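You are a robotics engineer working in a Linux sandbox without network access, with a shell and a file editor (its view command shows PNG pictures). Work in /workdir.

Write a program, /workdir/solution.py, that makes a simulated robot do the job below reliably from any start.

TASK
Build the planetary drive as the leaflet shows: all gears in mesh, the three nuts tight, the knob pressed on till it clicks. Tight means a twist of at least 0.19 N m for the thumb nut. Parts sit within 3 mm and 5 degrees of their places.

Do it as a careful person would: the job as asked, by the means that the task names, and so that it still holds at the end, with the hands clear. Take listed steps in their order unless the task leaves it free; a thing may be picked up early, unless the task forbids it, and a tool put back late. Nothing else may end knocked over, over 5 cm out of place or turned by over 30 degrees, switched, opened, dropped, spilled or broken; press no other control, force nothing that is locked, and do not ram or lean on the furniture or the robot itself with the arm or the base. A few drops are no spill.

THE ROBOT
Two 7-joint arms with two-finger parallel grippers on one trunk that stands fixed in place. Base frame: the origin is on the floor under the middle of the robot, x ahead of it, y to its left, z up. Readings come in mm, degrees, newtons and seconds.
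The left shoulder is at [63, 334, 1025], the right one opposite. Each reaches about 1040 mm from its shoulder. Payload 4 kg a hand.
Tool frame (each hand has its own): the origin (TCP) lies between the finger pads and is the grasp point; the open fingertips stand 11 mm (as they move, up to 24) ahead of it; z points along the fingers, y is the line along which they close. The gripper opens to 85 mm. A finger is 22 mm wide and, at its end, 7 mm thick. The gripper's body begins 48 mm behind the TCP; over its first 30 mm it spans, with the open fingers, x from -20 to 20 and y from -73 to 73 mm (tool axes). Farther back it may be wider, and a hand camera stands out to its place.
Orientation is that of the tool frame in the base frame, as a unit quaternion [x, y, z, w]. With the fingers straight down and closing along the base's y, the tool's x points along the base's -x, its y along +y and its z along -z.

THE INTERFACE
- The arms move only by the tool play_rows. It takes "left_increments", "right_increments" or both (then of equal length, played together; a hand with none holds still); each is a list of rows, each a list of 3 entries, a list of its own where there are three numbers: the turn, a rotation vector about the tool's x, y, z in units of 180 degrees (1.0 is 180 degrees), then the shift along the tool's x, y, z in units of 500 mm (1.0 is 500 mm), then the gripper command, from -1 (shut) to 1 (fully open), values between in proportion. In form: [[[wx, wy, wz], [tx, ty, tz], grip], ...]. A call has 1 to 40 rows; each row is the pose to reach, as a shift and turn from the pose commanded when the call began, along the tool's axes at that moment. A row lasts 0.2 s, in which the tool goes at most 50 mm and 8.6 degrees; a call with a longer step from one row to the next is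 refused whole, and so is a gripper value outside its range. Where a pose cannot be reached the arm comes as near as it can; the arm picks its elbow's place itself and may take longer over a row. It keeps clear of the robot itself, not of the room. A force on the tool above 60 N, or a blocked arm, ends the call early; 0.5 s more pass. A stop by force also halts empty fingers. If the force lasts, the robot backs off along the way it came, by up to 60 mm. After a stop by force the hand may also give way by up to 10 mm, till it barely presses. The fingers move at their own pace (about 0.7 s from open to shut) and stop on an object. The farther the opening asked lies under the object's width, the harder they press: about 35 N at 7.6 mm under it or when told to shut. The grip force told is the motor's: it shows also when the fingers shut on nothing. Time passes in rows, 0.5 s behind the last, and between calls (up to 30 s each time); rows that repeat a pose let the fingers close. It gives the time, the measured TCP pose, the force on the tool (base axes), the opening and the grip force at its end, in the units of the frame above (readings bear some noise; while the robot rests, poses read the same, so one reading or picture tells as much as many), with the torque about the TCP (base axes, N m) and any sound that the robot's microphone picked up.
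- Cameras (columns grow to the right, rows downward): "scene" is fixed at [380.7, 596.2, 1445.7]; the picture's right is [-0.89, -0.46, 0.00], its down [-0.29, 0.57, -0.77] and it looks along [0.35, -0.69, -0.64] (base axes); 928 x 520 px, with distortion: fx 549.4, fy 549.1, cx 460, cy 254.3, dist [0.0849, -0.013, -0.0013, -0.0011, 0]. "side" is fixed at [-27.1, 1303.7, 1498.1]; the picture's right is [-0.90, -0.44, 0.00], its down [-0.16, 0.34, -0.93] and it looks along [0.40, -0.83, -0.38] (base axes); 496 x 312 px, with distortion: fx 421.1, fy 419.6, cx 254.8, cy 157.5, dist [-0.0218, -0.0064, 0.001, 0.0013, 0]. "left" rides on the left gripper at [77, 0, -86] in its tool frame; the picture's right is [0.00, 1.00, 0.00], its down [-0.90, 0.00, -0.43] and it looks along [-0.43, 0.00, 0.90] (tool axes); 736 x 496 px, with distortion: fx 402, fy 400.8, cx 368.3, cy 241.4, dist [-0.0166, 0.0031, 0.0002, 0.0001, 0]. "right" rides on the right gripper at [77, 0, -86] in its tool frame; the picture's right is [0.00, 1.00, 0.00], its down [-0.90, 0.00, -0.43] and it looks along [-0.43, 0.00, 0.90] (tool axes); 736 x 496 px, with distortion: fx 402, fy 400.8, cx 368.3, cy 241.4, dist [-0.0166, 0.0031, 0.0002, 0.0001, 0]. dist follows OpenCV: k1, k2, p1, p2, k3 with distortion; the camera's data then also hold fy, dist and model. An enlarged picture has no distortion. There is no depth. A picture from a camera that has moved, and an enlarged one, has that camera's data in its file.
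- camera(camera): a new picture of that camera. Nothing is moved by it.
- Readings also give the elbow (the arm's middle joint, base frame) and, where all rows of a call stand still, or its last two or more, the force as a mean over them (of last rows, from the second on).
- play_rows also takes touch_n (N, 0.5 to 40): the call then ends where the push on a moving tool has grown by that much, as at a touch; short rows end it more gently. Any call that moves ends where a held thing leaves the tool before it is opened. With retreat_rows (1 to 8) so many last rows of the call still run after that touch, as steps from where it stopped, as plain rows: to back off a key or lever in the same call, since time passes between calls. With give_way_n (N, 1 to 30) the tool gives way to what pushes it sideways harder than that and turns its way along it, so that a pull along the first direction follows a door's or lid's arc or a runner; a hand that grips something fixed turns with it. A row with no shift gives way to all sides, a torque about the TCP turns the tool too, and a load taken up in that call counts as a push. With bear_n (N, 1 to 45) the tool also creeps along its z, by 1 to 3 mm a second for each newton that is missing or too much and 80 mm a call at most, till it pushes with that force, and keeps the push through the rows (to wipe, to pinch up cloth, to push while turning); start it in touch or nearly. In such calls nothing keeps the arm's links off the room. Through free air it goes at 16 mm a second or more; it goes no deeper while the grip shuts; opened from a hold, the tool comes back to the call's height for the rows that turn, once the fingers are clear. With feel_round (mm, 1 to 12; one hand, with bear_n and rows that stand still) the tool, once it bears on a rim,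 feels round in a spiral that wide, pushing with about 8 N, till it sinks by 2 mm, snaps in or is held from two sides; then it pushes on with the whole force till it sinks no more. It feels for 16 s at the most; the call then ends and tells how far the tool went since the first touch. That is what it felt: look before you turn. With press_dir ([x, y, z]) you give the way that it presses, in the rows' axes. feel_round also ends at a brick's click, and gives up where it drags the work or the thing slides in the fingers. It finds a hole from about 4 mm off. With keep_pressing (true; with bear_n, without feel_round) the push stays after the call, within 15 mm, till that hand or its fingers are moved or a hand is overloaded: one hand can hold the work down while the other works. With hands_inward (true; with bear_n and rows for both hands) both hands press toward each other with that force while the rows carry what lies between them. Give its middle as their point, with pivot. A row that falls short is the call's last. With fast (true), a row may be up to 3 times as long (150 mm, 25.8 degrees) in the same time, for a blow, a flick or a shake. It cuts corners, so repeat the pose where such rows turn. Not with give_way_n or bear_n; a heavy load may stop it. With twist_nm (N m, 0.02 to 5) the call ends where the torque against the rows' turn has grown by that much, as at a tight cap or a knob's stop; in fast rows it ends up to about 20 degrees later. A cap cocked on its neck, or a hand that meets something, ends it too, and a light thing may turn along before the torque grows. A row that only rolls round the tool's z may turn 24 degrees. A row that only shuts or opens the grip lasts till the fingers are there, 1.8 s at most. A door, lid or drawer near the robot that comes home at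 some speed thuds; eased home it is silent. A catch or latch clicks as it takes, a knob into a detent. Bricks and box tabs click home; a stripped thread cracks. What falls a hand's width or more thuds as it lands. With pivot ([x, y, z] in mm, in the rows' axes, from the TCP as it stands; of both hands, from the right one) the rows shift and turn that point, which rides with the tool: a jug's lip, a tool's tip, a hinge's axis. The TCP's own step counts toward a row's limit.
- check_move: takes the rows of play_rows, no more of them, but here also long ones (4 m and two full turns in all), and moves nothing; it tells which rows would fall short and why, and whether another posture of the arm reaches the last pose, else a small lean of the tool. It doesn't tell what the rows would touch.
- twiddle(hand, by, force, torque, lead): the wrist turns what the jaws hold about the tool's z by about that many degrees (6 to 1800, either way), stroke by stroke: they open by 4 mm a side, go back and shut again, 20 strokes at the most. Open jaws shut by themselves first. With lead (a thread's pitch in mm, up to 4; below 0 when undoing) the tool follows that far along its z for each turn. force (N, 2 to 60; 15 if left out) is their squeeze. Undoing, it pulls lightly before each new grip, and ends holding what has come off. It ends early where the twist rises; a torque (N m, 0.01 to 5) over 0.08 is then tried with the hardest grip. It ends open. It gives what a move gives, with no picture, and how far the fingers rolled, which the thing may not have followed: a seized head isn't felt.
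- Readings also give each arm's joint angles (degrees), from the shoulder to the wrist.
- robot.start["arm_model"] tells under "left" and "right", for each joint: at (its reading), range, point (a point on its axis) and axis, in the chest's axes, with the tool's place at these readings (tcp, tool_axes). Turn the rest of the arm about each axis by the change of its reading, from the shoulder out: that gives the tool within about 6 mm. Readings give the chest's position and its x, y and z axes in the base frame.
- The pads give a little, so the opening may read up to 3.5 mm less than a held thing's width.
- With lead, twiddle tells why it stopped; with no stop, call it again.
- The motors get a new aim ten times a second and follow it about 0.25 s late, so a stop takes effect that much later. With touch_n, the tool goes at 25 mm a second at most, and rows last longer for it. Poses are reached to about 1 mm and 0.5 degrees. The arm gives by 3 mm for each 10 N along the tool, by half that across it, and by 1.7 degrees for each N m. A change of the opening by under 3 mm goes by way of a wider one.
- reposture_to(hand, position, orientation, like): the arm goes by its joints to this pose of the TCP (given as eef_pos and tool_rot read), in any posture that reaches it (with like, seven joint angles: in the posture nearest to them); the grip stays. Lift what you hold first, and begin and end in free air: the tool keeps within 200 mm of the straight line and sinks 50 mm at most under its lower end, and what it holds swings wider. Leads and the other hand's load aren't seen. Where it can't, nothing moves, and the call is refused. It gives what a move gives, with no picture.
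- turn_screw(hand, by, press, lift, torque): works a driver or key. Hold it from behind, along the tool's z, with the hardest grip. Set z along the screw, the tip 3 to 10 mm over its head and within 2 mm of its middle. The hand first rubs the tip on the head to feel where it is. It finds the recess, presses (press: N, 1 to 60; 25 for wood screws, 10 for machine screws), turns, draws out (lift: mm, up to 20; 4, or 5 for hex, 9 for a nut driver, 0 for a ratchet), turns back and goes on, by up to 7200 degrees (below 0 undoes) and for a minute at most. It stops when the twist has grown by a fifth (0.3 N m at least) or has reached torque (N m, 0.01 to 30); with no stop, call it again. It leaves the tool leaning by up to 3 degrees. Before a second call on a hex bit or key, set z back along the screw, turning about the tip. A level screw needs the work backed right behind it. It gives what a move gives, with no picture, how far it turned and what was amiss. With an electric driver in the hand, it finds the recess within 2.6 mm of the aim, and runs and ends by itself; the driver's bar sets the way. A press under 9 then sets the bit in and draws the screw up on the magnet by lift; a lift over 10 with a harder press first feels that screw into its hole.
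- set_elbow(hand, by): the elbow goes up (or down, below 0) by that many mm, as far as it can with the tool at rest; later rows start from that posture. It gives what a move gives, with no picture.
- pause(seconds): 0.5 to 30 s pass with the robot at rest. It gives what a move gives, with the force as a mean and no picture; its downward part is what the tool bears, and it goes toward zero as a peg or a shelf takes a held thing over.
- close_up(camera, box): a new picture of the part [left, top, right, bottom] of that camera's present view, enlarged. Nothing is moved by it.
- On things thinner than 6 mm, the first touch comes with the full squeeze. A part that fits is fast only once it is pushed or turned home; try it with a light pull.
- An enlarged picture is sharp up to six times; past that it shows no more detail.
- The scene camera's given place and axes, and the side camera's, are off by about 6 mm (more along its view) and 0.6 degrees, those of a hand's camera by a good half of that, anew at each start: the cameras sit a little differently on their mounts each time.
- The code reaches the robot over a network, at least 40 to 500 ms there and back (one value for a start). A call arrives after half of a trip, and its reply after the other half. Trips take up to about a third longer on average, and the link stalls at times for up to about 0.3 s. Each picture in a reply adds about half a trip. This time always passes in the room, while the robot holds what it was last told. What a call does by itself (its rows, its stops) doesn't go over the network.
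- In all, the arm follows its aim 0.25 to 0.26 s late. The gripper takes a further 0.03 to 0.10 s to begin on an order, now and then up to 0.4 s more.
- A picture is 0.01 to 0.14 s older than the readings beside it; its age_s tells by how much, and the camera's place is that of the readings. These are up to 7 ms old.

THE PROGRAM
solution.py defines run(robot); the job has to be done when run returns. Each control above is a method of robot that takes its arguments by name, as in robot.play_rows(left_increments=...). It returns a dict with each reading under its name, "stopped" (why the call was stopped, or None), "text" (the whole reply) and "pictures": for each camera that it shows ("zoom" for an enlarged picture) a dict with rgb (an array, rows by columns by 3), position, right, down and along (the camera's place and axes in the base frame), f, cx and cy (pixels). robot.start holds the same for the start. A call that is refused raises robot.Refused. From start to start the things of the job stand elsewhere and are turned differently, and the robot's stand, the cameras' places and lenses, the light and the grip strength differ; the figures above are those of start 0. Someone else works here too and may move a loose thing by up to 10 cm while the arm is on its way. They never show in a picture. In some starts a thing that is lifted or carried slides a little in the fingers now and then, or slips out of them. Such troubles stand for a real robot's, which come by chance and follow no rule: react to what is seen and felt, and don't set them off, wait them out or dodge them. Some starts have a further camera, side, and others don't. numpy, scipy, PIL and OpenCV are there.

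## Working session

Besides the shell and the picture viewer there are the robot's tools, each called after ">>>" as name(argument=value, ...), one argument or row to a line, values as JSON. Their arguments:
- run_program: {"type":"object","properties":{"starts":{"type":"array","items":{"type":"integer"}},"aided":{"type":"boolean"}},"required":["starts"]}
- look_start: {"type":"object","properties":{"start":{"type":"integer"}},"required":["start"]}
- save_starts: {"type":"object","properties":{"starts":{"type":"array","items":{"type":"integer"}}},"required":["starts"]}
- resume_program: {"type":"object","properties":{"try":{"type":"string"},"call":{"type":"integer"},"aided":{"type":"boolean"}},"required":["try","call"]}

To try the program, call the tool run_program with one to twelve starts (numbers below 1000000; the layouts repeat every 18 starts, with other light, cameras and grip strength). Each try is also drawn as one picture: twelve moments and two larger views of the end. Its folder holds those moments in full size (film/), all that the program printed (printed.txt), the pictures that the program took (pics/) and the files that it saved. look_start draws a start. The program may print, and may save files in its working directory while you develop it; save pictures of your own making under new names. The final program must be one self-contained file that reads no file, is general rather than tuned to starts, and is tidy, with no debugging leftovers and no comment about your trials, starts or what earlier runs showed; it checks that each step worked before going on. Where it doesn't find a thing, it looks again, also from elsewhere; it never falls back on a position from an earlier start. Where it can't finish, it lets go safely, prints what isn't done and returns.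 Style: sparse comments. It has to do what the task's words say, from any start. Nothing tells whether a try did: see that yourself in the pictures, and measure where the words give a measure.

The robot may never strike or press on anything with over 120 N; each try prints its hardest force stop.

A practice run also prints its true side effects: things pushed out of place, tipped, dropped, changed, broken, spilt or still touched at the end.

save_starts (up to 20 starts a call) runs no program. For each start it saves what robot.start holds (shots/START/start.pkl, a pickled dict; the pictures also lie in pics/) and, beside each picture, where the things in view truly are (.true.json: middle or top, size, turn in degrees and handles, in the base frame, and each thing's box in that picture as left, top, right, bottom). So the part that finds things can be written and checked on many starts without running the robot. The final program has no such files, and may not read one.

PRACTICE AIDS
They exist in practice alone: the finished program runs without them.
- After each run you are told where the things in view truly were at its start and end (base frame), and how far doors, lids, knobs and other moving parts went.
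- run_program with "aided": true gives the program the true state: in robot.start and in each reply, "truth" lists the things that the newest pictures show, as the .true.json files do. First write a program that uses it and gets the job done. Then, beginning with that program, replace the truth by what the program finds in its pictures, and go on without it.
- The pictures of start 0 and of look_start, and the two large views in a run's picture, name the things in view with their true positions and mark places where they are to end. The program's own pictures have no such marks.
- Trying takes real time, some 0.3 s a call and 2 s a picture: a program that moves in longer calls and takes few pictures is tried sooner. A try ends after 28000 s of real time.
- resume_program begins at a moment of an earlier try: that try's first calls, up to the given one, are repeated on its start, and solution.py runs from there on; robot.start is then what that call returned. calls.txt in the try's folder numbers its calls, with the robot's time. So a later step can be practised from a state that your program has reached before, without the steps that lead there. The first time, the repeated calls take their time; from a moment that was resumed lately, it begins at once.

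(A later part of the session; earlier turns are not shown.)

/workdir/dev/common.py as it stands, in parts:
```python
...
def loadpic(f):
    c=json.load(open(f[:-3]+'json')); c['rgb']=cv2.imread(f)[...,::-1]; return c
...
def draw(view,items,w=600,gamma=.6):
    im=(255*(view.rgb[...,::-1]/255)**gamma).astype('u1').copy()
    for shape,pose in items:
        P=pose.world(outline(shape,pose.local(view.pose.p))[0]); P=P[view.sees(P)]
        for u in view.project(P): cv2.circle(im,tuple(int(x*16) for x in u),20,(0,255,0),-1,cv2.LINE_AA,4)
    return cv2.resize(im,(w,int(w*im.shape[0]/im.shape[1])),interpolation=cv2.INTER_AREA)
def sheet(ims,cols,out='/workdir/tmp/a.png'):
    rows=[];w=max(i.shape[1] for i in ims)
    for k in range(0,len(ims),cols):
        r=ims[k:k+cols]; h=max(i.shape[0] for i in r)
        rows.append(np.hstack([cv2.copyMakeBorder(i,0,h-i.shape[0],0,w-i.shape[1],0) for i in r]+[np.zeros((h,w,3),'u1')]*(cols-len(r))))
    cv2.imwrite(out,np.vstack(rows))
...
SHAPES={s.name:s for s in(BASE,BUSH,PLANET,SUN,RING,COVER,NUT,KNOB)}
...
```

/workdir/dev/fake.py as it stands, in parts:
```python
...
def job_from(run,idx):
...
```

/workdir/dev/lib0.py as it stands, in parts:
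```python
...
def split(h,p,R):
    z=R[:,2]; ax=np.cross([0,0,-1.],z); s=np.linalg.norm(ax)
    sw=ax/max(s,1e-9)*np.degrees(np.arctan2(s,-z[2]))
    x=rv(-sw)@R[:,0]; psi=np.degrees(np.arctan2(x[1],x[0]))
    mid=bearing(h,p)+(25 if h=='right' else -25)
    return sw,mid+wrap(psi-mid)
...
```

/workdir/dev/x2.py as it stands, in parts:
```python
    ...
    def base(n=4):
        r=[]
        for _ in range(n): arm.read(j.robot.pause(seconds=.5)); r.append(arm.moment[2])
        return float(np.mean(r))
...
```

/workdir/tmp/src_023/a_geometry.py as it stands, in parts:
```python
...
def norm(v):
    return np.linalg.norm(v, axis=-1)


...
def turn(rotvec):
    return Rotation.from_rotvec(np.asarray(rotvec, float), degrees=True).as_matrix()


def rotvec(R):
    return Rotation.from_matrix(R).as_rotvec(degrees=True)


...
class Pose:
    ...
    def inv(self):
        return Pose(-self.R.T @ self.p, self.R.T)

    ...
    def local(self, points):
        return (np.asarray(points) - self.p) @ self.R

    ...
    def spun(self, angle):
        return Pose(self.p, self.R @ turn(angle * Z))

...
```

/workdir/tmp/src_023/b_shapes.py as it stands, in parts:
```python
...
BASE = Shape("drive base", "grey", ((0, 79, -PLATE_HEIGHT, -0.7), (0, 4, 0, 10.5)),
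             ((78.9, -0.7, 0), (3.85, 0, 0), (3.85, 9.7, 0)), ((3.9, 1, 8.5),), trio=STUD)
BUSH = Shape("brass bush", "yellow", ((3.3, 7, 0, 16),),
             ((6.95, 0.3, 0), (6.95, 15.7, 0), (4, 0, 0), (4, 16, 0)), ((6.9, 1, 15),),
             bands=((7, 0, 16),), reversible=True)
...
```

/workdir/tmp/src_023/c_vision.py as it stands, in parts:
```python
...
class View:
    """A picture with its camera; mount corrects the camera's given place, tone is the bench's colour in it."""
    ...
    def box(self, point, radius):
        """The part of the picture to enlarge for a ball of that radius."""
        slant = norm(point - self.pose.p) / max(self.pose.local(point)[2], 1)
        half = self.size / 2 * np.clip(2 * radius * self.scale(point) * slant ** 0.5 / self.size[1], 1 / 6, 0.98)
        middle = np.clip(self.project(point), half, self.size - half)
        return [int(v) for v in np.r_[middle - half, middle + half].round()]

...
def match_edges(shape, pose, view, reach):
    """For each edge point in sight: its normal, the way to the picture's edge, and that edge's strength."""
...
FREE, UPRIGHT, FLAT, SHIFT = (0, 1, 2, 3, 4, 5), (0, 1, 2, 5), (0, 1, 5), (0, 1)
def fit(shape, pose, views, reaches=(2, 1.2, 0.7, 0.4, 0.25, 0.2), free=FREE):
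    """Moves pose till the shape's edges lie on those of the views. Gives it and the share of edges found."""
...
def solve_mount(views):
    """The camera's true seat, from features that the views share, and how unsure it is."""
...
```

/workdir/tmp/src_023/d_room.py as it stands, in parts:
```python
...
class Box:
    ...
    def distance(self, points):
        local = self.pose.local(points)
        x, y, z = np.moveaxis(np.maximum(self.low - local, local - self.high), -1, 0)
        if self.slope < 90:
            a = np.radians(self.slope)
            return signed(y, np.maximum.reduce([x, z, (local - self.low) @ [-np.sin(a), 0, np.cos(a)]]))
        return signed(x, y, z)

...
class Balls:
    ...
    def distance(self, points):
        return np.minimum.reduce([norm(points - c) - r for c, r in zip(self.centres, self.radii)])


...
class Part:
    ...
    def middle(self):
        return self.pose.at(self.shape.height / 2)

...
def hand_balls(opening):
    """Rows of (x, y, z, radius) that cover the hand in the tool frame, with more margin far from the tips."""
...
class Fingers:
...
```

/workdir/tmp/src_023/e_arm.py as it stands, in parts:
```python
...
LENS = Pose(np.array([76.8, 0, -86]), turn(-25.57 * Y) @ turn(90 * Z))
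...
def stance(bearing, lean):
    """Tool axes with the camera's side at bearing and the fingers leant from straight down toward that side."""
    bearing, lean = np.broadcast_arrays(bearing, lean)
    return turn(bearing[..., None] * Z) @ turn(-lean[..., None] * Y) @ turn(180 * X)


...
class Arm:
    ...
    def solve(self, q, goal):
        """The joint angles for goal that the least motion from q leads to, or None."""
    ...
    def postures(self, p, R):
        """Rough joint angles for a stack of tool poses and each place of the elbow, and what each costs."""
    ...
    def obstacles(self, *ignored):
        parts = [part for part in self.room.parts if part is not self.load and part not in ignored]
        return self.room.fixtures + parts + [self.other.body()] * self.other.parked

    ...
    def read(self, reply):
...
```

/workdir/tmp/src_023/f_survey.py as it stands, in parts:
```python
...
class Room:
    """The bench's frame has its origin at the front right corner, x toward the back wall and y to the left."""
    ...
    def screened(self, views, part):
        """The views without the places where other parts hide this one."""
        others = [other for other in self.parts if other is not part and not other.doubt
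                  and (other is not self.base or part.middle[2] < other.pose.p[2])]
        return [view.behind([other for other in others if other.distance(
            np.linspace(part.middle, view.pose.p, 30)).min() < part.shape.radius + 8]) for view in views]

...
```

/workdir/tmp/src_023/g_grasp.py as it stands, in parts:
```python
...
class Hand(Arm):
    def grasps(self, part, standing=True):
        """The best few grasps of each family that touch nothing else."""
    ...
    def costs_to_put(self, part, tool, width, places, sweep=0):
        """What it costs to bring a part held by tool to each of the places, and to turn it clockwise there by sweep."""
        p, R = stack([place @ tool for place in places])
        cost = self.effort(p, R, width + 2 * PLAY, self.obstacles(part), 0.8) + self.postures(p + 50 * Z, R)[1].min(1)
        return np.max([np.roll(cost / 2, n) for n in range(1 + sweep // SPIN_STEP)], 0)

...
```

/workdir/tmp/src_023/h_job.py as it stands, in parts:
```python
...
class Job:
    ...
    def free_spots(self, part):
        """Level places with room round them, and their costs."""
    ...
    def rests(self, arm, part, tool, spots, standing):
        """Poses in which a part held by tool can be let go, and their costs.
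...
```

```bash
cd /workdir && ls runs/023_start24/pics | head -30 | tr '\n' ' '; ls runs/023_start24/pics | wc -l; head -c 600 runs/023_start24/calls.txt; echo; for s in 18 19 20 22 23 24 25 26 28 29 30; do for h in left right; do echo $s $h $(sed '/STEP 9/,$d' runs/023_start$s/trace.txt | grep "inspect $h" | awk '{print $(NF-1)}' | tr '\n' ' '); done; done
```

```text
000_left.json 000_left.png 000_right.json 000_right.png 000_scene.json 000_scene.png 000_side.json 000_side.png 001_scene.json 001_scene.png 005_left.json 005_left.png 008_left.json 008_left.png 013_left.json 013_left.png 016_left.json 016_left.png 018_left.json 018_left.png 023_left.json 023_left.png 026_left.json 026_left.png 028_left.json 028_left.png 031_left.json 031_left.png 033_left.json 033_left.png 420
1 0.1 s camera
2 5.9 s reposture_to
3 8.6 s play_rows
4 8.6 s camera
5 12.6 s play_rows
6 12.7 s camera
7 14.5 s play_rows
8 24.7 s reposture_to
9 26.3 s play_rows
10 26.4 s camera
11 30.3 s play_rows
12 30.4 s camera
13 33.7 s play_rows
14 33.8 s camera
15 35.1 s play_rows
16 41.4 s reposture_to
17 42.4 s play_rows
18 42.5 s camera
19 51.6 s reposture_to
20 51.7 s camera
21 55.0 s play_rows
22 55.0 s camera
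23 58.8 s play_rows
24 58.9 s camera
25 61.0 s play_rows
26 61.1 s camera
27 63.8 s play_rows
28 66.5 s play_rows
29 66.6 s camera
30 70.1 s play_rows
31 70.2 s camera
32 75.3 s play_rows

18 left 0.72 0.7 0.71 0.75 0.73 0.73 0.65
18 right 0.76 0.59 0.6 0.69 0.58 0.51 0.57 0.49 0.6 0.62
19 left 0.75 0.75 0.78 0.79
19 right 0.77 0.77 0.72 0.69 0.74 0.77 0.73 0.68 0.7
20 left 0.74 0.75 0.77 0.78 0.76 0.67
20 right 0.78 0.79 0.76 0.73 0.57 0.59 0.72
22 left 0.8 0.78 0.73 0.7 0.71 0.77 0.79 0.71 0.79 0.76
22 right
23 left 0.69 0.7 0.67 0.64 0.63 0.62
23 right 0.71 0.71 0.65 0.69 0.59 0.67 0.59 0.63 0.7
24 left 0.59 0.74 0.57 0.57 0.57 0.56 0.6 0.64 0.61 0.58 0.58 0.66 0.57
24 right 0.8 0.71 0.68 0.65 0.74 0.74 0.78 0.72 0.65 0.66
25 left 0.53 0.72 0.76 0.71 0.72 0.73 0.66
25 right 0.79 0.77 0.74 0.73 0.72 0.78 0.73 0.67 0.7
26 left 0.69 0.75 0.66 0.71 0.66 0.62
26 right 0.7 0.68 0.71 0.62 0.65 0.69 0.63 0.57 0.59
28 left 0.73 0.72 0.77 0.79 0.76 0.71 0.8 0.8 0.72 0.68
28 right
29 left 0.75 0.76 0.72 0.73
29 right 0.79 0.79 0.79 0.75 0.79 0.74 0.78 0.76 0.7 0.71
30 left 0.74 0.74 0.75 0.65 0.79 0.7 0.69
30 right 0.71 0.69 0.71 0.72 0.73 0.61 0.59 0.63
```

```bash
cd /workdir && cat > tmp/t4.py <<'EOF'
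exec(open('/workdir/dev/common.py').read())
import scipy.optimize as so
R={}
def least_squares(f,x,**k):
    r=so.least_squares(f,x,**k); R['r']=r; return r
for run,side,n in (('24','left',7),('24','right',6),('18','right',6),('23','left',7)):
    F=sorted(glob.glob(f'/workdir/runs/023_start{run}/pics/*_{side}.png'))[1:]
    V=[View(loadpic(f)) for f in F[:n+4]]
    for v in V: v.foreground=[Fingers(v.given@LENS.inv(),85)]
    for sel in (list(range(n)),list(range(n+3)),list(range(2,n+3))):
        m,d=solve_mount([V[i] for i in sel]); r=R['r'].fun
        print(run,side,len(sel),m.p,rotvec(m.R),round(d,2),len(r),np.percentile(abs(r),[50,90]))
EOF
python3 tmp/t4.py; cat runs/023_start24/pics/005_left.json | tr -d ' \n'
```

```text
24 left 7 [-2.8  -1.1   0.92] [-0.37 -0.3  -0.27] 0.25 578 [ 0.9  18.22]
24 left 10 [-3.48 -1.39  2.15] [-0.39 -0.18 -0.26] 0.16 913 [ 1.18 21.26]
24 left 8 [-4.54 -1.79  2.41] [-0.45 -0.05 -0.24] 0.22 507 [ 1.25 19.88]
24 right 6 [ 1.1  -0.24  1.44] [ 0.19 -0.36  0.27] 0.17 741 [0.39 9.4 ]
24 right 9 [ 0.88 -0.32  1.55] [ 0.18 -0.32  0.26] 0.15 866 [ 0.45 12.14]
24 right 7 [ 1.06 -0.17  0.9 ] [ 0.2  -0.34  0.26] 0.27 411 [ 0.59 15.04]
18 right 6 [-2.78  0.59  5.98] [ 0.34  0.08 -0.01] 0.21 595 [ 0.83 14.98]
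18 right 9 [-2.69  0.47  5.29] [0.32 0.07 0.06] 0.18 811 [ 1.21 18.78]
18 right 7 [-2.84  0.39  3.25] [0.27 0.13 0.11] 0.36 427 [ 1.09 20.  ]
23 left 7 [ 0.59 -1.45  1.62] [-0.08  0.31 -0.29] 0.24 958 [ 0.75 14.99]
23 left 10 [ 0.41 -1.42  1.28] [-0.07  0.33 -0.23] 0.13 1283 [ 0.9  18.13]
23 left 8 [ 0.41 -1.45  0.87] [-0.06  0.32 -0.17] 0.21 782 [ 0.96 19.  ]
{"position":[626.7,39.8,1015.0],"right":[-0.1832,0.9831,-0.0012],"down":[0.7488,0.1403,0.6477],"along":[0.6369,0.1177,-0.7618],"f":402.0,"cx":368.3,"cy":241.4,"fy":400.8,"dist":[-0.0166,0.0031,0.0002,0.0001,0],"model":"radial","age_s":0.114}
```

```bash
cd /workdir && cat >> dev/common.py <<'EOF'
def run_pics(run):
    d=glob.glob(f'/workdir/runs/{run}')[0]; calls=[int(l.split()[0]) for l in open(d+'/calls.txt') if 'close_up' in l]
    return dict(zip(calls,sorted(glob.glob(d+'/pics/*zoom*.png'),key=lambda f:int(os.path.basename(f).split('_')[0]))))
def view_of(f,mount=Pose(np.zeros(3)),tone=None,w=85):
    v=View(loadpic(f),mount,tone); v.foreground=[Fingers(v.given@LENS.inv(),w)]; return v
def states(run): return [eval(l) for l in open(f'/workdir/runs/{run}/states.txt')]
PP=lambda a:Pose(np.array(a[0]),turn(a[1]))
def room_of(S):
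    m=Room(); box=lambda B:[Box(PP(a),np.array(l),np.array(h),s) for a,l,h,s in B]
    m.bench,m.depth,m.furniture,m.boards=PP(S['bench']),S['depth'],box(S['furn']),box(S['boards']); m.parts=[Part(SHAPES[n],PP(a),d,k) for n,a,d,k in S['parts']]; m.base=m.parts[0]; return m
def full_pics(run,side):
    return sorted(glob.glob(f'/workdir/runs/{run}/pics/*_{side}.png'),key=lambda f:int(os.path.basename(f).split('_')[0]))[1:]
EOF
cat > tmp/t5.py <<'EOF'
exec(open('/workdir/dev/common.py').read())
def refine_mount(mount, shape, pose, views):
    for reach in (2, 1.2, 0.8, 0.5, 0.5):
        rows = []
        for view in views:
            view.pose = view.given @ mount
            points, normals, ways, strength, _ = match_edges(shape, pose, view, reach)
            arms = np.radians(np.cross(points - view.pose.p, normals)) @ view.pose.R
            rows.append(np.c_[-normals @ view.pose.R, -arms, normals, np.radians(np.cross(points - pose.p, normals)[:, 2]), ways, strength])
        rows=np.vstack(rows); J,ways,strength=rows[:,:10],rows[:,10],rows[:,11]
        step = np.zeros(10)
        for spread in (1.5, 0.8, 0.5):
            weights = strength / (1 + ((ways - J @ step) / (spread * reach)) ** 2)
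            step = np.linalg.solve(J.T * weights @ J + 0.3 * np.eye(10), J.T * weights @ ways)
        mount, pose = mount @ Pose(step[:3], turn(step[3:6])), pose.spun(step[9]) + step[6:9]
    return mount,pose
for n in sys.argv[1:]:
  run='023_start'+n; S=states(run); Zs=run_pics(run)
  for k,side in enumerate(('left','right')):
    if k not in S[0]['hands']: continue
    T=[l.split() for l in open(f'/workdir/runs/{run}/trace.txt')]
    nc=[int(t[4]) for t in T if t[2:4]==['calib',side]][0]
    m0=PP(S[0]['arms'][k][0]); base=room_of(S[1]).base.pose
    V=[view_of(f) for f in full_pics(run,side)[:nc]]
    m1,b1=refine_mount(m0,BASE,base,V)
    pairs=[]
    for t in T:
        if t[2:4]==['inspect',side]:
            c=int(t[1][1:]); s=[s for s in S if s['call']>=c]
            if s and s[0]['done']<8:
                s=s[0] if s[0]['call']==c else [s for s in S if s['call']<c][-1]
                r=room_of(s); pairs.append(r.screened([view_of(Zs[q]) for q in [q for q in Zs if q<=c][-2:]],r.base))
    m2,b2=refine_mount(m1,BASE,b1,V+sum(pairs,[]))
    for m,b in ((m0,base),(m1,b1),(m2,b2)):
        out=[]
        for W in pairs:
            for v in W: v.pose=v.given@m
            p,s=fit(BASE,base,W,(3,2,1.2,.7,.4,.25),UPRIGHT); out.append([*p.p,s])
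        print(n,side,len(pairs),m.p,rotvec(m.R),b.p,np.mean(out,0),np.std(out,0)[:3])
EOF
python3 tmp/t5.py 24 18 23 26
```

```text
24 left 11 [-2.8  -1.1   0.91] [-0.36 -0.3  -0.27] [700.38 -66.03 799.07] [700.47 -65.31 800.35   0.55] [0.36 0.37 0.51]
24 left 11 [-4.13 -1.95  2.68] [-0.48 -0.07 -0.18] [700.41 -65.51 799.24] [700.72 -65.73 799.3    0.63] [0.2  0.13 0.32]
24 left 11 [-3.65 -1.7   3.08] [-0.43 -0.15 -0.25] [700.6  -65.54 799.13] [700.59 -65.59 799.18   0.64] [0.15 0.14 0.28]
24 right 7 [ 1.1  -0.24  1.44] [ 0.19 -0.36  0.27] [700.38 -66.03 799.07] [700.74 -66.07 798.9    0.73] [0.19 0.12 0.31]
24 right 7 [-0.3  -0.89  1.43] [ 0.05 -0.07  0.23] [700.36 -65.93 798.82] [700.6  -65.96 798.95   0.74] [0.23 0.18 0.29]
24 right 7 [ 0.25 -0.24  1.48] [ 0.19 -0.19  0.22] [700.53 -65.99 798.95] [700.63 -66.04 798.95   0.74] [0.13 0.14 0.28]
18 left 5 [0.28 0.71 5.01] [ 0.35  0.24 -0.26] [ 719.94 -102.47  796.73] [ 720.35 -101.79  799.09    0.72] [0.59 0.24 0.31]
18 left 5 [ 0.18 -1.65  4.68] [-0.03  0.25 -0.12] [ 720.56 -102.42  799.05] [ 720.91 -102.64  798.87    0.73] [0.17 0.11 0.26]
18 left 5 [ 0.58 -1.68  4.69] [-0.04  0.19 -0.19] [ 720.8  -102.57  798.93] [ 720.83 -102.65  798.9     0.74] [0.14 0.05 0.22]
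18 right 7 [-2.78  0.59  5.98] [ 0.34  0.08 -0.01] [ 719.94 -102.47  796.73] [ 720.98 -101.73  796.83    0.61] [0.52 0.51 0.4 ]
18 right 7 [-2.42  0.77  3.63] [ 0.33 -0.03  0.24] [ 720.76 -102.02  798.59] [ 720.91 -102.11  798.61    0.71] [0.16 0.18 0.38]
18 right 7 [-2.98  0.84  3.19] [0.35 0.12 0.09] [ 720.84 -102.13  798.81] [ 720.91 -102.15  798.88    0.74] [0.12 0.13 0.24]
23 left 4 [ 0.57 -1.44  1.59] [-0.08  0.31 -0.29] [731.86 -94.25 800.15] [730.51 -94.48 799.12   0.67] [0.11 0.08 0.19]
23 left 4 [ 0.73 -1.62  1.09] [-0.12  0.28 -0.35] [731.3  -94.27 799.88] [730.55 -94.51 799.61   0.66] [0.07 0.11 0.18]
23 left 4 [ 0.29 -1.47  0.69] [-0.09  0.32 -0.06] [730.69 -94.46 799.75] [730.67 -94.53 799.84   0.74] [0.08 0.04 0.12]
23 right 6 [ 1.02 -1.3   5.09] [-0.48 -0.25 -0.37] [731.86 -94.25 800.15] [731.39 -94.57 799.8    0.67] [0.29 0.29 0.23]
23 right 6 [ 0.94 -1.49  6.56] [-0.49 -0.28 -0.11] [731.2  -94.56 798.76] [731.32 -94.57 798.82   0.77] [0.17 0.09 0.1 ]
23 right 6 [ 0.53 -1.12  6.6 ] [-0.41 -0.21 -0.07] [731.23 -94.55 798.82] [731.26 -94.57 798.85   0.78] [0.09 0.07 0.14]
26 left 4 [-2.22  2.2  -1.5 ] [-0.34 -0.22  0.21] [ 733.63 -109.4   798.38] [ 733.3  -109.95  798.15    0.7 ] [0.24 0.12 0.21]
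26 left 4 [-1.96  2.06 -2.31] [-0.37 -0.24  0.18] [ 734.03 -109.71  799.15] [ 733.28 -110.07  798.8     0.71] [0.09 0.11 0.18]
26 left 4 [-2.44  1.63 -2.87] [-0.44 -0.19  0.39] [ 733.51 -109.87  799.22] [ 733.39 -109.95  799.32    0.73] [0.11 0.17 0.2 ]
26 right 6 [ 1.36 -5.5   7.32] [-0.8   0.53 -0.2 ] [ 733.63 -109.4   798.38] [ 733.56 -109.66  798.73    0.68] [0.16 0.26 0.35]
26 right 6 [ 1.88 -5.06  7.32] [-0.71  0.4  -0.07] [ 733.53 -109.59  799.32] [ 733.56 -109.72  798.82    0.7 ] [0.14 0.15 0.31]
26 right 6 [ 1.81 -4.55  7.24] [-0.62  0.42 -0.05] [ 733.57 -109.66  799.05] [ 733.54 -109.77  799.      0.7 ] [0.09 0.14 0.29]
```

```bash
cd /workdir && grep -E "locate|rearr|make_room" runs/023_start27/trace.txt | cut -c1-130 | head -8; cat > tmp/t6.py <<'EOF'
exec(open('/workdir/dev/fake.py').read())
run='023_start27'; Zs=run_pics(run); j=job_from(run,-1); S=states(run)[-1]
part=[p for p in j.room.parts if p.shape is BUSH and p.pose.tilt>60][0]
print(j.room.bench.local(part.middle),part.pose.axis,[ (round(float(o.distance(part.middle)),1)) for o in j.room.fixtures])
b=j.room.furniture[2]; print(b.pose.local(part.middle),b.low,b.high,b.pose.yaw)
ks=list(Zs)[-3:]
sheet([draw(view_of(Zs[k],PP(S['arms'][1][0])),[(BUSH,part.pose)],500,1) for k in ks]+[draw(view_of(f),[],500,1) for f in full_pics(run,'right')[7:10]],3)
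EOF
python3 tmp/t6.py
```

```text
133 c55   locate brass bush 2 [ 720.45 -604.68  740.56] tilt 1 0.59
187 c85   locate brass bush 2 [ 829.11 -353.16  745.86] tilt 91 0.68
193 c87   locate brass bush 3 [ 844.65 -354.8   746.36] tilt 89 0.65
193 c87 rearrange
193 c87 make_room
203 c91   locate brass bush 2 [ 844.03 -355.75  744.36] tilt 91 0.83
209 c93   locate brass bush 3 [ 845.2  -354.91  745.24] tilt 89 0.84
218 c97   locate brass bush 2 [ 828.57 -353.1   743.24] tilt 82 0.57
[319.57 273.9    5.39] [-0.99  0.12  0.  ] [5.4, 204.4, 275.9, 435.9, 707.1, 746.1, 746.1, 10.8, 591.1, 560.6, 259.9, 20.6]
[315.57 278.5    5.39] [324.97 193.15   0.  ] [515.53 617.83 270.  ] -0.9299999999999998
```

View /workdir/tmp/a.png

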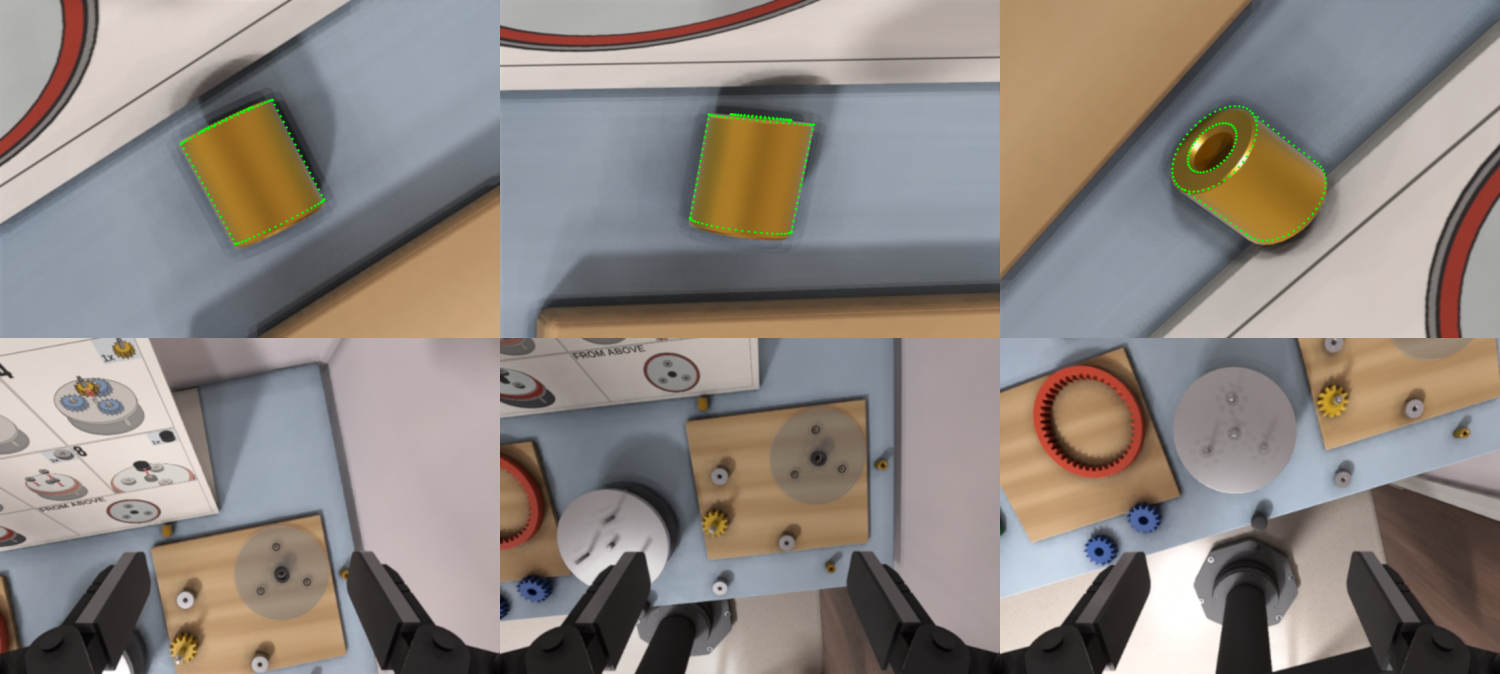

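```bash
cd /workdir && cat > tmp/t7.py <<'EOF'
exec(open('/workdir/dev/fake.py').read())
L=lambda g:round(np.degrees(np.arctan2(g.tool.R[2,0],-g.tool.R[2,2])))
j=job_from('023_start27',-1)
part=[p for p in j.room.parts if p.shape is BUSH and p.pose.tilt>60][0]
print([(p.shape.name,p.middle.round().tolist(),round(p.doubt,1)) for p in j.room.parts if norm(p.middle-part.middle)<120])
spots=j.free_spots(part); print([(s.round().tolist(),round(c,1)) for s,c in spots])
for arm in j.hands:
  for a in j.arms: a.parked=a is not arm
  for standing in (True,False):
    G=arm.grasps(part,standing); print(arm.side,standing,len(G),[(L(g),round(float(g.cost),1)) for g in G[:8]])
    for g in G[:3]:
        places,cost=j.rests(arm,part,g.tool,spots,standing); print(cost.min(),np.min(cost+arm.costs_to_put(part,g.tool,g.width,places)))
ob=arm.obstacles(part)
for b_ in (0,180):
 for lean in (-20,0,20):
    R=stance(b_,lean)[None]; p=part.middle[None]-22*R[:,:,2]-4*X; b=hand_balls(19)
    print(b_,lean,arm.postures(p,R)[1].min().round(1),[round(float((o.distance(spread(b,p,R))-b[:,3]).min())) for o in ob])
EOF
python3 tmp/t7.py
```

```text
[('brass bush', [837.0, -354.0, 746.0], 0.0), ('brass bush', [837.0, -354.0, 745.0], 0.0), ('thumb nut', [734.0, -366.0, 756.0], 2.7)]
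[([639.0, 116.0, 749.0], np.float64(6.1)), ([783.0, -280.0, 741.0], np.float64(6.2)), ([735.0, -16.0, 749.0], np.float64(6.2)), ([783.0, -148.0, 741.0], np.float64(6.3)), ([627.0, 56.0, 749.0], np.float64(6.4))]
left True 0 []
left False 0 []
right True 0 []
right False 0 []
0 -20 inf [0, 31, 199, 410, 684, 669, 669, -69, 514, 494, 203, 6, 124, 224, 84, 340, 433, 350, 135, 157, 291, 2, 311, 671, 260, 74, 208, 672, 851]
0 0 inf [3, 104, 199, 369, 642, 669, 670, -20, 516, 488, 201, 5, 103, 214, 74, 349, 415, 330, 120, 132, 270, 2, 287, 666, 233, 71, 189, 667, 815]
0 20 0.0 [0, 150, 199, 280, 546, 669, 672, 5, 519, 482, 198, 3, 76, 205, 61, 359, 396, 309, 78, 106, 235, 2, 250, 661, 191, 56, 151, 662, 764]
180 -20 0.9 [0, 189, 199, 280, 546, 669, 672, 5, 519, 482, 198, 3, 53, 205, 61, 359, 388, 299, 37, 98, 198, 2, 211, 661, 148, 43, 113, 662, 764]
180 0 inf [3, 144, 199, 337, 599, 669, 670, 4, 516, 488, 201, 5, 86, 214, 74, 349, 413, 324, 87, 116, 236, 2, 251, 666, 197, 71, 157, 667, 808]
180 20 inf [0, 31, 199, 374, 645, 669, 669, -27, 514, 494, 203, 6, 122, 224, 84, 340, 433, 350, 135, 146, 278, 2, 295, 671, 247, 74, 201, 672, 837]
```

```bash
cd /workdir && grep -E "spot" runs/023_start27/trace.txt | cut -c1-600; python3 - <<'EOF'
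exec(open('/workdir/dev/common.py').read())
for S in states('023_start27')[:4]:
    print(S['call'],[(p.middle.round().tolist(),round(p.doubt,1)) for p in room_of(S).parts if p.shape is BUSH])
EOF
sed -n '/c8[0-9]/p' runs/023_start27/trace.txt | cut -c1-150
```

```text
112 c47 spot [('gear', 736, -12, 2.5), ('over', 741, -509, 2.9), ('gear', 954, 72, 2.5), ('gear', 552, 61, 2.5), ('gear', 580, -30, 2.5), ('gear', 664, -346, 2.6), ('bush', 721, -604, 2.6), ('bush', 838, -354, 2.6), ('bush', 561, -519, 2.7), ('bush', 826, -348, 3.1), ('knob', 526, -199, 3.0), ('knob', 717, 390, 3.0), (' nut', 548, -337, 2.5), (' nut', 734, -366, 2.7), (' nut', 615, -454, 2.7), (' nut', 717, 390, 3.0)]
47 [([721.0, -604.0, 749.0], 2.6), ([838.0, -354.0, 749.0], 2.6), ([561.0, -519.0, 749.0], 2.7), ([826.0, -348.0, 749.0], 3.1)]
81 [([699.0, -216.0, 807.0], 0.0), ([838.0, -354.0, 749.0], 2.6), ([561.0, -519.0, 749.0], 2.7), ([826.0, -348.0, 749.0], 3.1)]
101 [([699.0, -216.0, 807.0], 0.0), ([837.0, -354.0, 747.0], 0.0), ([561.0, -519.0, 749.0], 2.7), ([837.0, -354.0, 745.0], 0.0)]
109 [([699.0, -216.0, 807.0], 0.0), ([837.0, -354.0, 747.0], 0.0), ([561.0, -519.0, 749.0], 2.7), ([837.0, -354.0, 745.0], 0.0)]
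180 c81   inspect right [ 0.03 -0.28  0.22] 0.16 0.7 0.7
180 c81   seated [-0.2  -0.23  0.85] 0.0 0.6
180 c81 STEP 1 brass bush
187 c85   locate brass bush 2 [ 829.11 -353.16  745.86] tilt 91 0.68
193 c87   locate brass bush 3 [ 844.65 -354.8   746.36] tilt 89 0.65
193 c87 rearrange
193 c87 make_room
```

```bash
cd /workdir && grep -B8 -A8 "can't be brought" runs/023_start25/trace.txt | grep -v "{'" | cut -c1-150; sed -n '/STEP 12/,$p' runs/023_start30/trace.txt | cut -c1-150; for s in 18 22 25; do sed -n '/STEP 12/,$p' runs/023_start$s/trace.txt | sed -n '/offer/,$p'| cut -c1-120; done; grep -B4 -A14 -m1 "held thing left" runs/023_start18/trace.txt | grep -v "{'" | cut -c1-120
```

```text
249 c136   seated [ 0.13 -0.3   0.07] -0.0 0.74
249 c136 STEP 3 planet gear
260 c141   inspect left [ 0.09  0.45 -0.5 ] -0.88 0.53 0.53
266 c145   locate planet gear 2 [982.58 226.99 742.51] tilt 1 0.67
274 c150   reach left planet gear lean 40 world 40 cost 3.21 glance 0.82 ()
279 c154   load [-0.75 -0.23  0.4 ] [-0.33  0.27 -0.5 ] [0.65, 0.66] 0.66 49.5
279 c154 !! offer the planet gear can't be brought to its place as it is held
279 c154 recover
299 c162   set down True
299 c162 STEP 3 planet gear
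305 c167   locate planet gear 2 [873.98 265.65 741.71] tilt 0 0.51
312 c172   reach left planet gear lean 24 world 24 cost 1.16 glance 0.83 ()
1496 c627 STEP 12 hand knob
1504 c631   locate hand knob 2 [591.5  -86.45 744.43] tilt 7 0.0
1509 c633   locate hand knob 3 [ 613.44 -100.12  765.82] tilt 61 0.03
1521 c639 spot [('knob', 554, -44, 2.8)]
1521 c639 !! carry_out no hand knob lies where one seemed to
1521 c639 recover
1524 c640 STEP 12 hand knob
1529 c644   locate hand knob 2 [552.07 -44.46 740.36] tilt 1 0.7
1540 c649      {'touch_n': 5}  [552.8 -44.4 769.3] [-0.4  0.5  0. ] 36.6
1540 c649   reach right hand knob lean 16 world 16 cost 0.99 glance 0.89 ()
1544 c651      {'touch_n': 5}  [553.  -44.5 779. ] [-0.4  0.6  0.2] 25.7
1546 c653   load [ 0.59 -0.47 -0.45] [ 0.23 -0.78 -1.23] [0.84, 0.85] 0.85 25.7
1549 c655   stayed False 0.76
1554 c659   inspect right [-1.14  0.16  0.43] 0.0 0.73 0.68
1557 c661   load [-0.46 -0.04  0.08] [-0.05  0.54 -0.78] [0.82, 0.84] 0.84 25.7
1559 c663   load [0.   0.   0.02] [ 0.04  0.04 -0.45] [0.86, 0.86] 0.86 25.7
1560 c664   offer [712.27 -55.47 862.42]
1563 c665      {'touch_n': 3} STOP [710.9 -55.7 868.6] [-0.1  0.9 -0.5] 25.7
1565 c666      {'touch_n': 6} STOP [711.4 -55.4 867.9] [-0.5  0.3 -0.7] 25.7
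1568 c667   * play_rows snap None 
1568 c667      {'touch_n': 9}  [711.2 -54.8 861.6] [-1.8  2.7  4.8] 25.7
1570 c668      {'touch_n': 7} STOP [711.5 -54.7 861.7] [-1.   1.8  1.6] 25.7
1570 c668   inserted True [-0.67  0.92 -0.06]
1579 c672 END
1642 c781   offer [ 718.86 -101.82  862.59]
1644 c782      {'touch_n': 3} STOP [ 718.4 -101.   869.7] [ 0.   0.5 -0.4] 25.6
1647 c783   * play_rows snap stopped in row 12 (left hand): the force on the tool changed by as much as was asked; the c
1647 c783      {'touch_n': 6} STOP [ 717.8 -101.2  863.6] [0.1 0.2 0. ] 25.6
1649 c784      {'touch_n': 7} STOP [ 717.8 -101.4  863.7] [0.  1.2 1.3] 25.6
1649 c784   inserted True [-1.12  0.19  2.  ]
1658 c788 END
1355 c591   offer [562.98 552.06 862.94]
1356 c592      {'touch_n': 3} STOP [564.  552.1 871.1] [ 0.3 -0.5  1.8] 26.2
1358 c593      {'touch_n': 6} STOP [563.  552.2 870.9] [ 0.7 -0.6  1.3] 26.2
1361 c594      {'touch_n': 9} STOP [563.3 552.4 870.9] [-0.6 -0.8  0.8] 26.2
1363 c595      {'touch_n': 13} STOP [563.1 552.4 870.9] [-0.8  0.8  1.4] 26.2
1363 c595   inserted False [-0.01  0.15  9.  ]
1365 c596      {'touch_n': 5}  [562.6 552.3 880.5] [0.  0.2 0.3] 26.2
1371 c601   inspect left [ 0.22 -0.06  0.17] 0.0 0.84 0.63
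1374 c603   stayed False 0
1378 c607   inspect left [-0.24  0.17  0.09] 10.0 0.84 0.62
1380 c609   load [ 0.03 -0.01 -0.01] [-0.4   0.04  1.56] [0.92, 0.9] 0.92 26.2
1382 c611   load [ 0.01 -0.   -0.02] [ 0.  0. -0.] [0.9, 0.88] 0.9 26.2
1384 c612   offer [563.05 552.21 863.16]
1386 c613      {'touch_n': 3} STOP [562.4 553.  870.3] [0.4 0.2 0.7] 26.2
1388 c614      {'touch_n': 6} STOP [562.3 552.9 870.1] [-0.6  0.6  0.1] 26.2
1390 c615      {'touch_n': 9} STOP [562.4 553.1 869.9] [-0.6  1.1  0.6] 26.2
1392 c616      {'touch_n': 13} STOP [562.4 553.5 869.5] [-3.2 -0.2  2. ] 26.2
1397 c617   * play_rows snap stopped in row 18 (left hand): the force on the tool changed by as much as was asked; the c
1397 c617      {'touch_n': 20} STOP [561.6 553.5 862.4] [-2.9 -0.2  1.5] 26.2
1399 c618      {'touch_n': 7} STOP [561.4 553.5 862.3] [-2.4 -0.1  0.7] 26.2
1399 c618   inserted True [-1.78  1.1   0.18]
1407 c622 END
1480 c695   offer [731.35 -59.42 863.6 ]
1483 c696      {'touch_n': 3} STOP [731.2 -59.2 869.6] [-0.7  0.4  0.5] 25.5
1485 c697      {'touch_n': 6} STOP [731.  -59.  869.6] [-0.7  0.6  0.9] 25.5
1488 c698   * play_rows snap None 
1488 c698      {'touch_n': 9}  [731.  -59.1 862.7] [-5.4  2.8  6.4] 25.5
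1490 c699      {'touch_n': 7} STOP [731.1 -59.3 862.8] [-1.6  1.8  1.6] 25.5
1490 c699   inserted True [-0.38 -0.24  0.37]
1500 c703 END
196 c95   reach right brass bush lean -24 world 66 cost 10.12 glance 0.82 ()
202 c99   load [2.09 0.07 0.3 ] [-0. -0.  0.] [0.88, 0.86] 0.88 12.6
208 c101   * play_rows None stopped in row 4 (right hand): the held thing left the tool; the commanded pose is now the m
208 c101 !! move the right arm was stopped: stopped in row 4 (right hand): the held thing left the tool; the commanded p
208 c101 recover
222 c110 spot [('bush', 626, -214, 2.8)]
222 c110 spot base []
222 c110 STEP 0 brass bush
227 c114   locate brass bush 2 [ 565.15 -261.41  739.31] tilt 1 0.68
236 c119   reach right brass bush lean 16 world 16 cost 1.04 glance 0.95 ()
242 c123   load [-0.98  0.34  1.82] [-0.  0.  0.] [0.88, 0.88] 0.88 13.4
245 c125   stayed True 0.83
245 c126   load [ 0.15 -0.02 -0.14] [ 0. -0. -0.] [0.89, 0.88] 0.89 13.4
246 c128   load [-0.06  0.    0.08] [ 0.  0. -0.] [0.89, 0.87] 0.89 13.4
248 c129   offer [760.25 -95.62 827.71]
```

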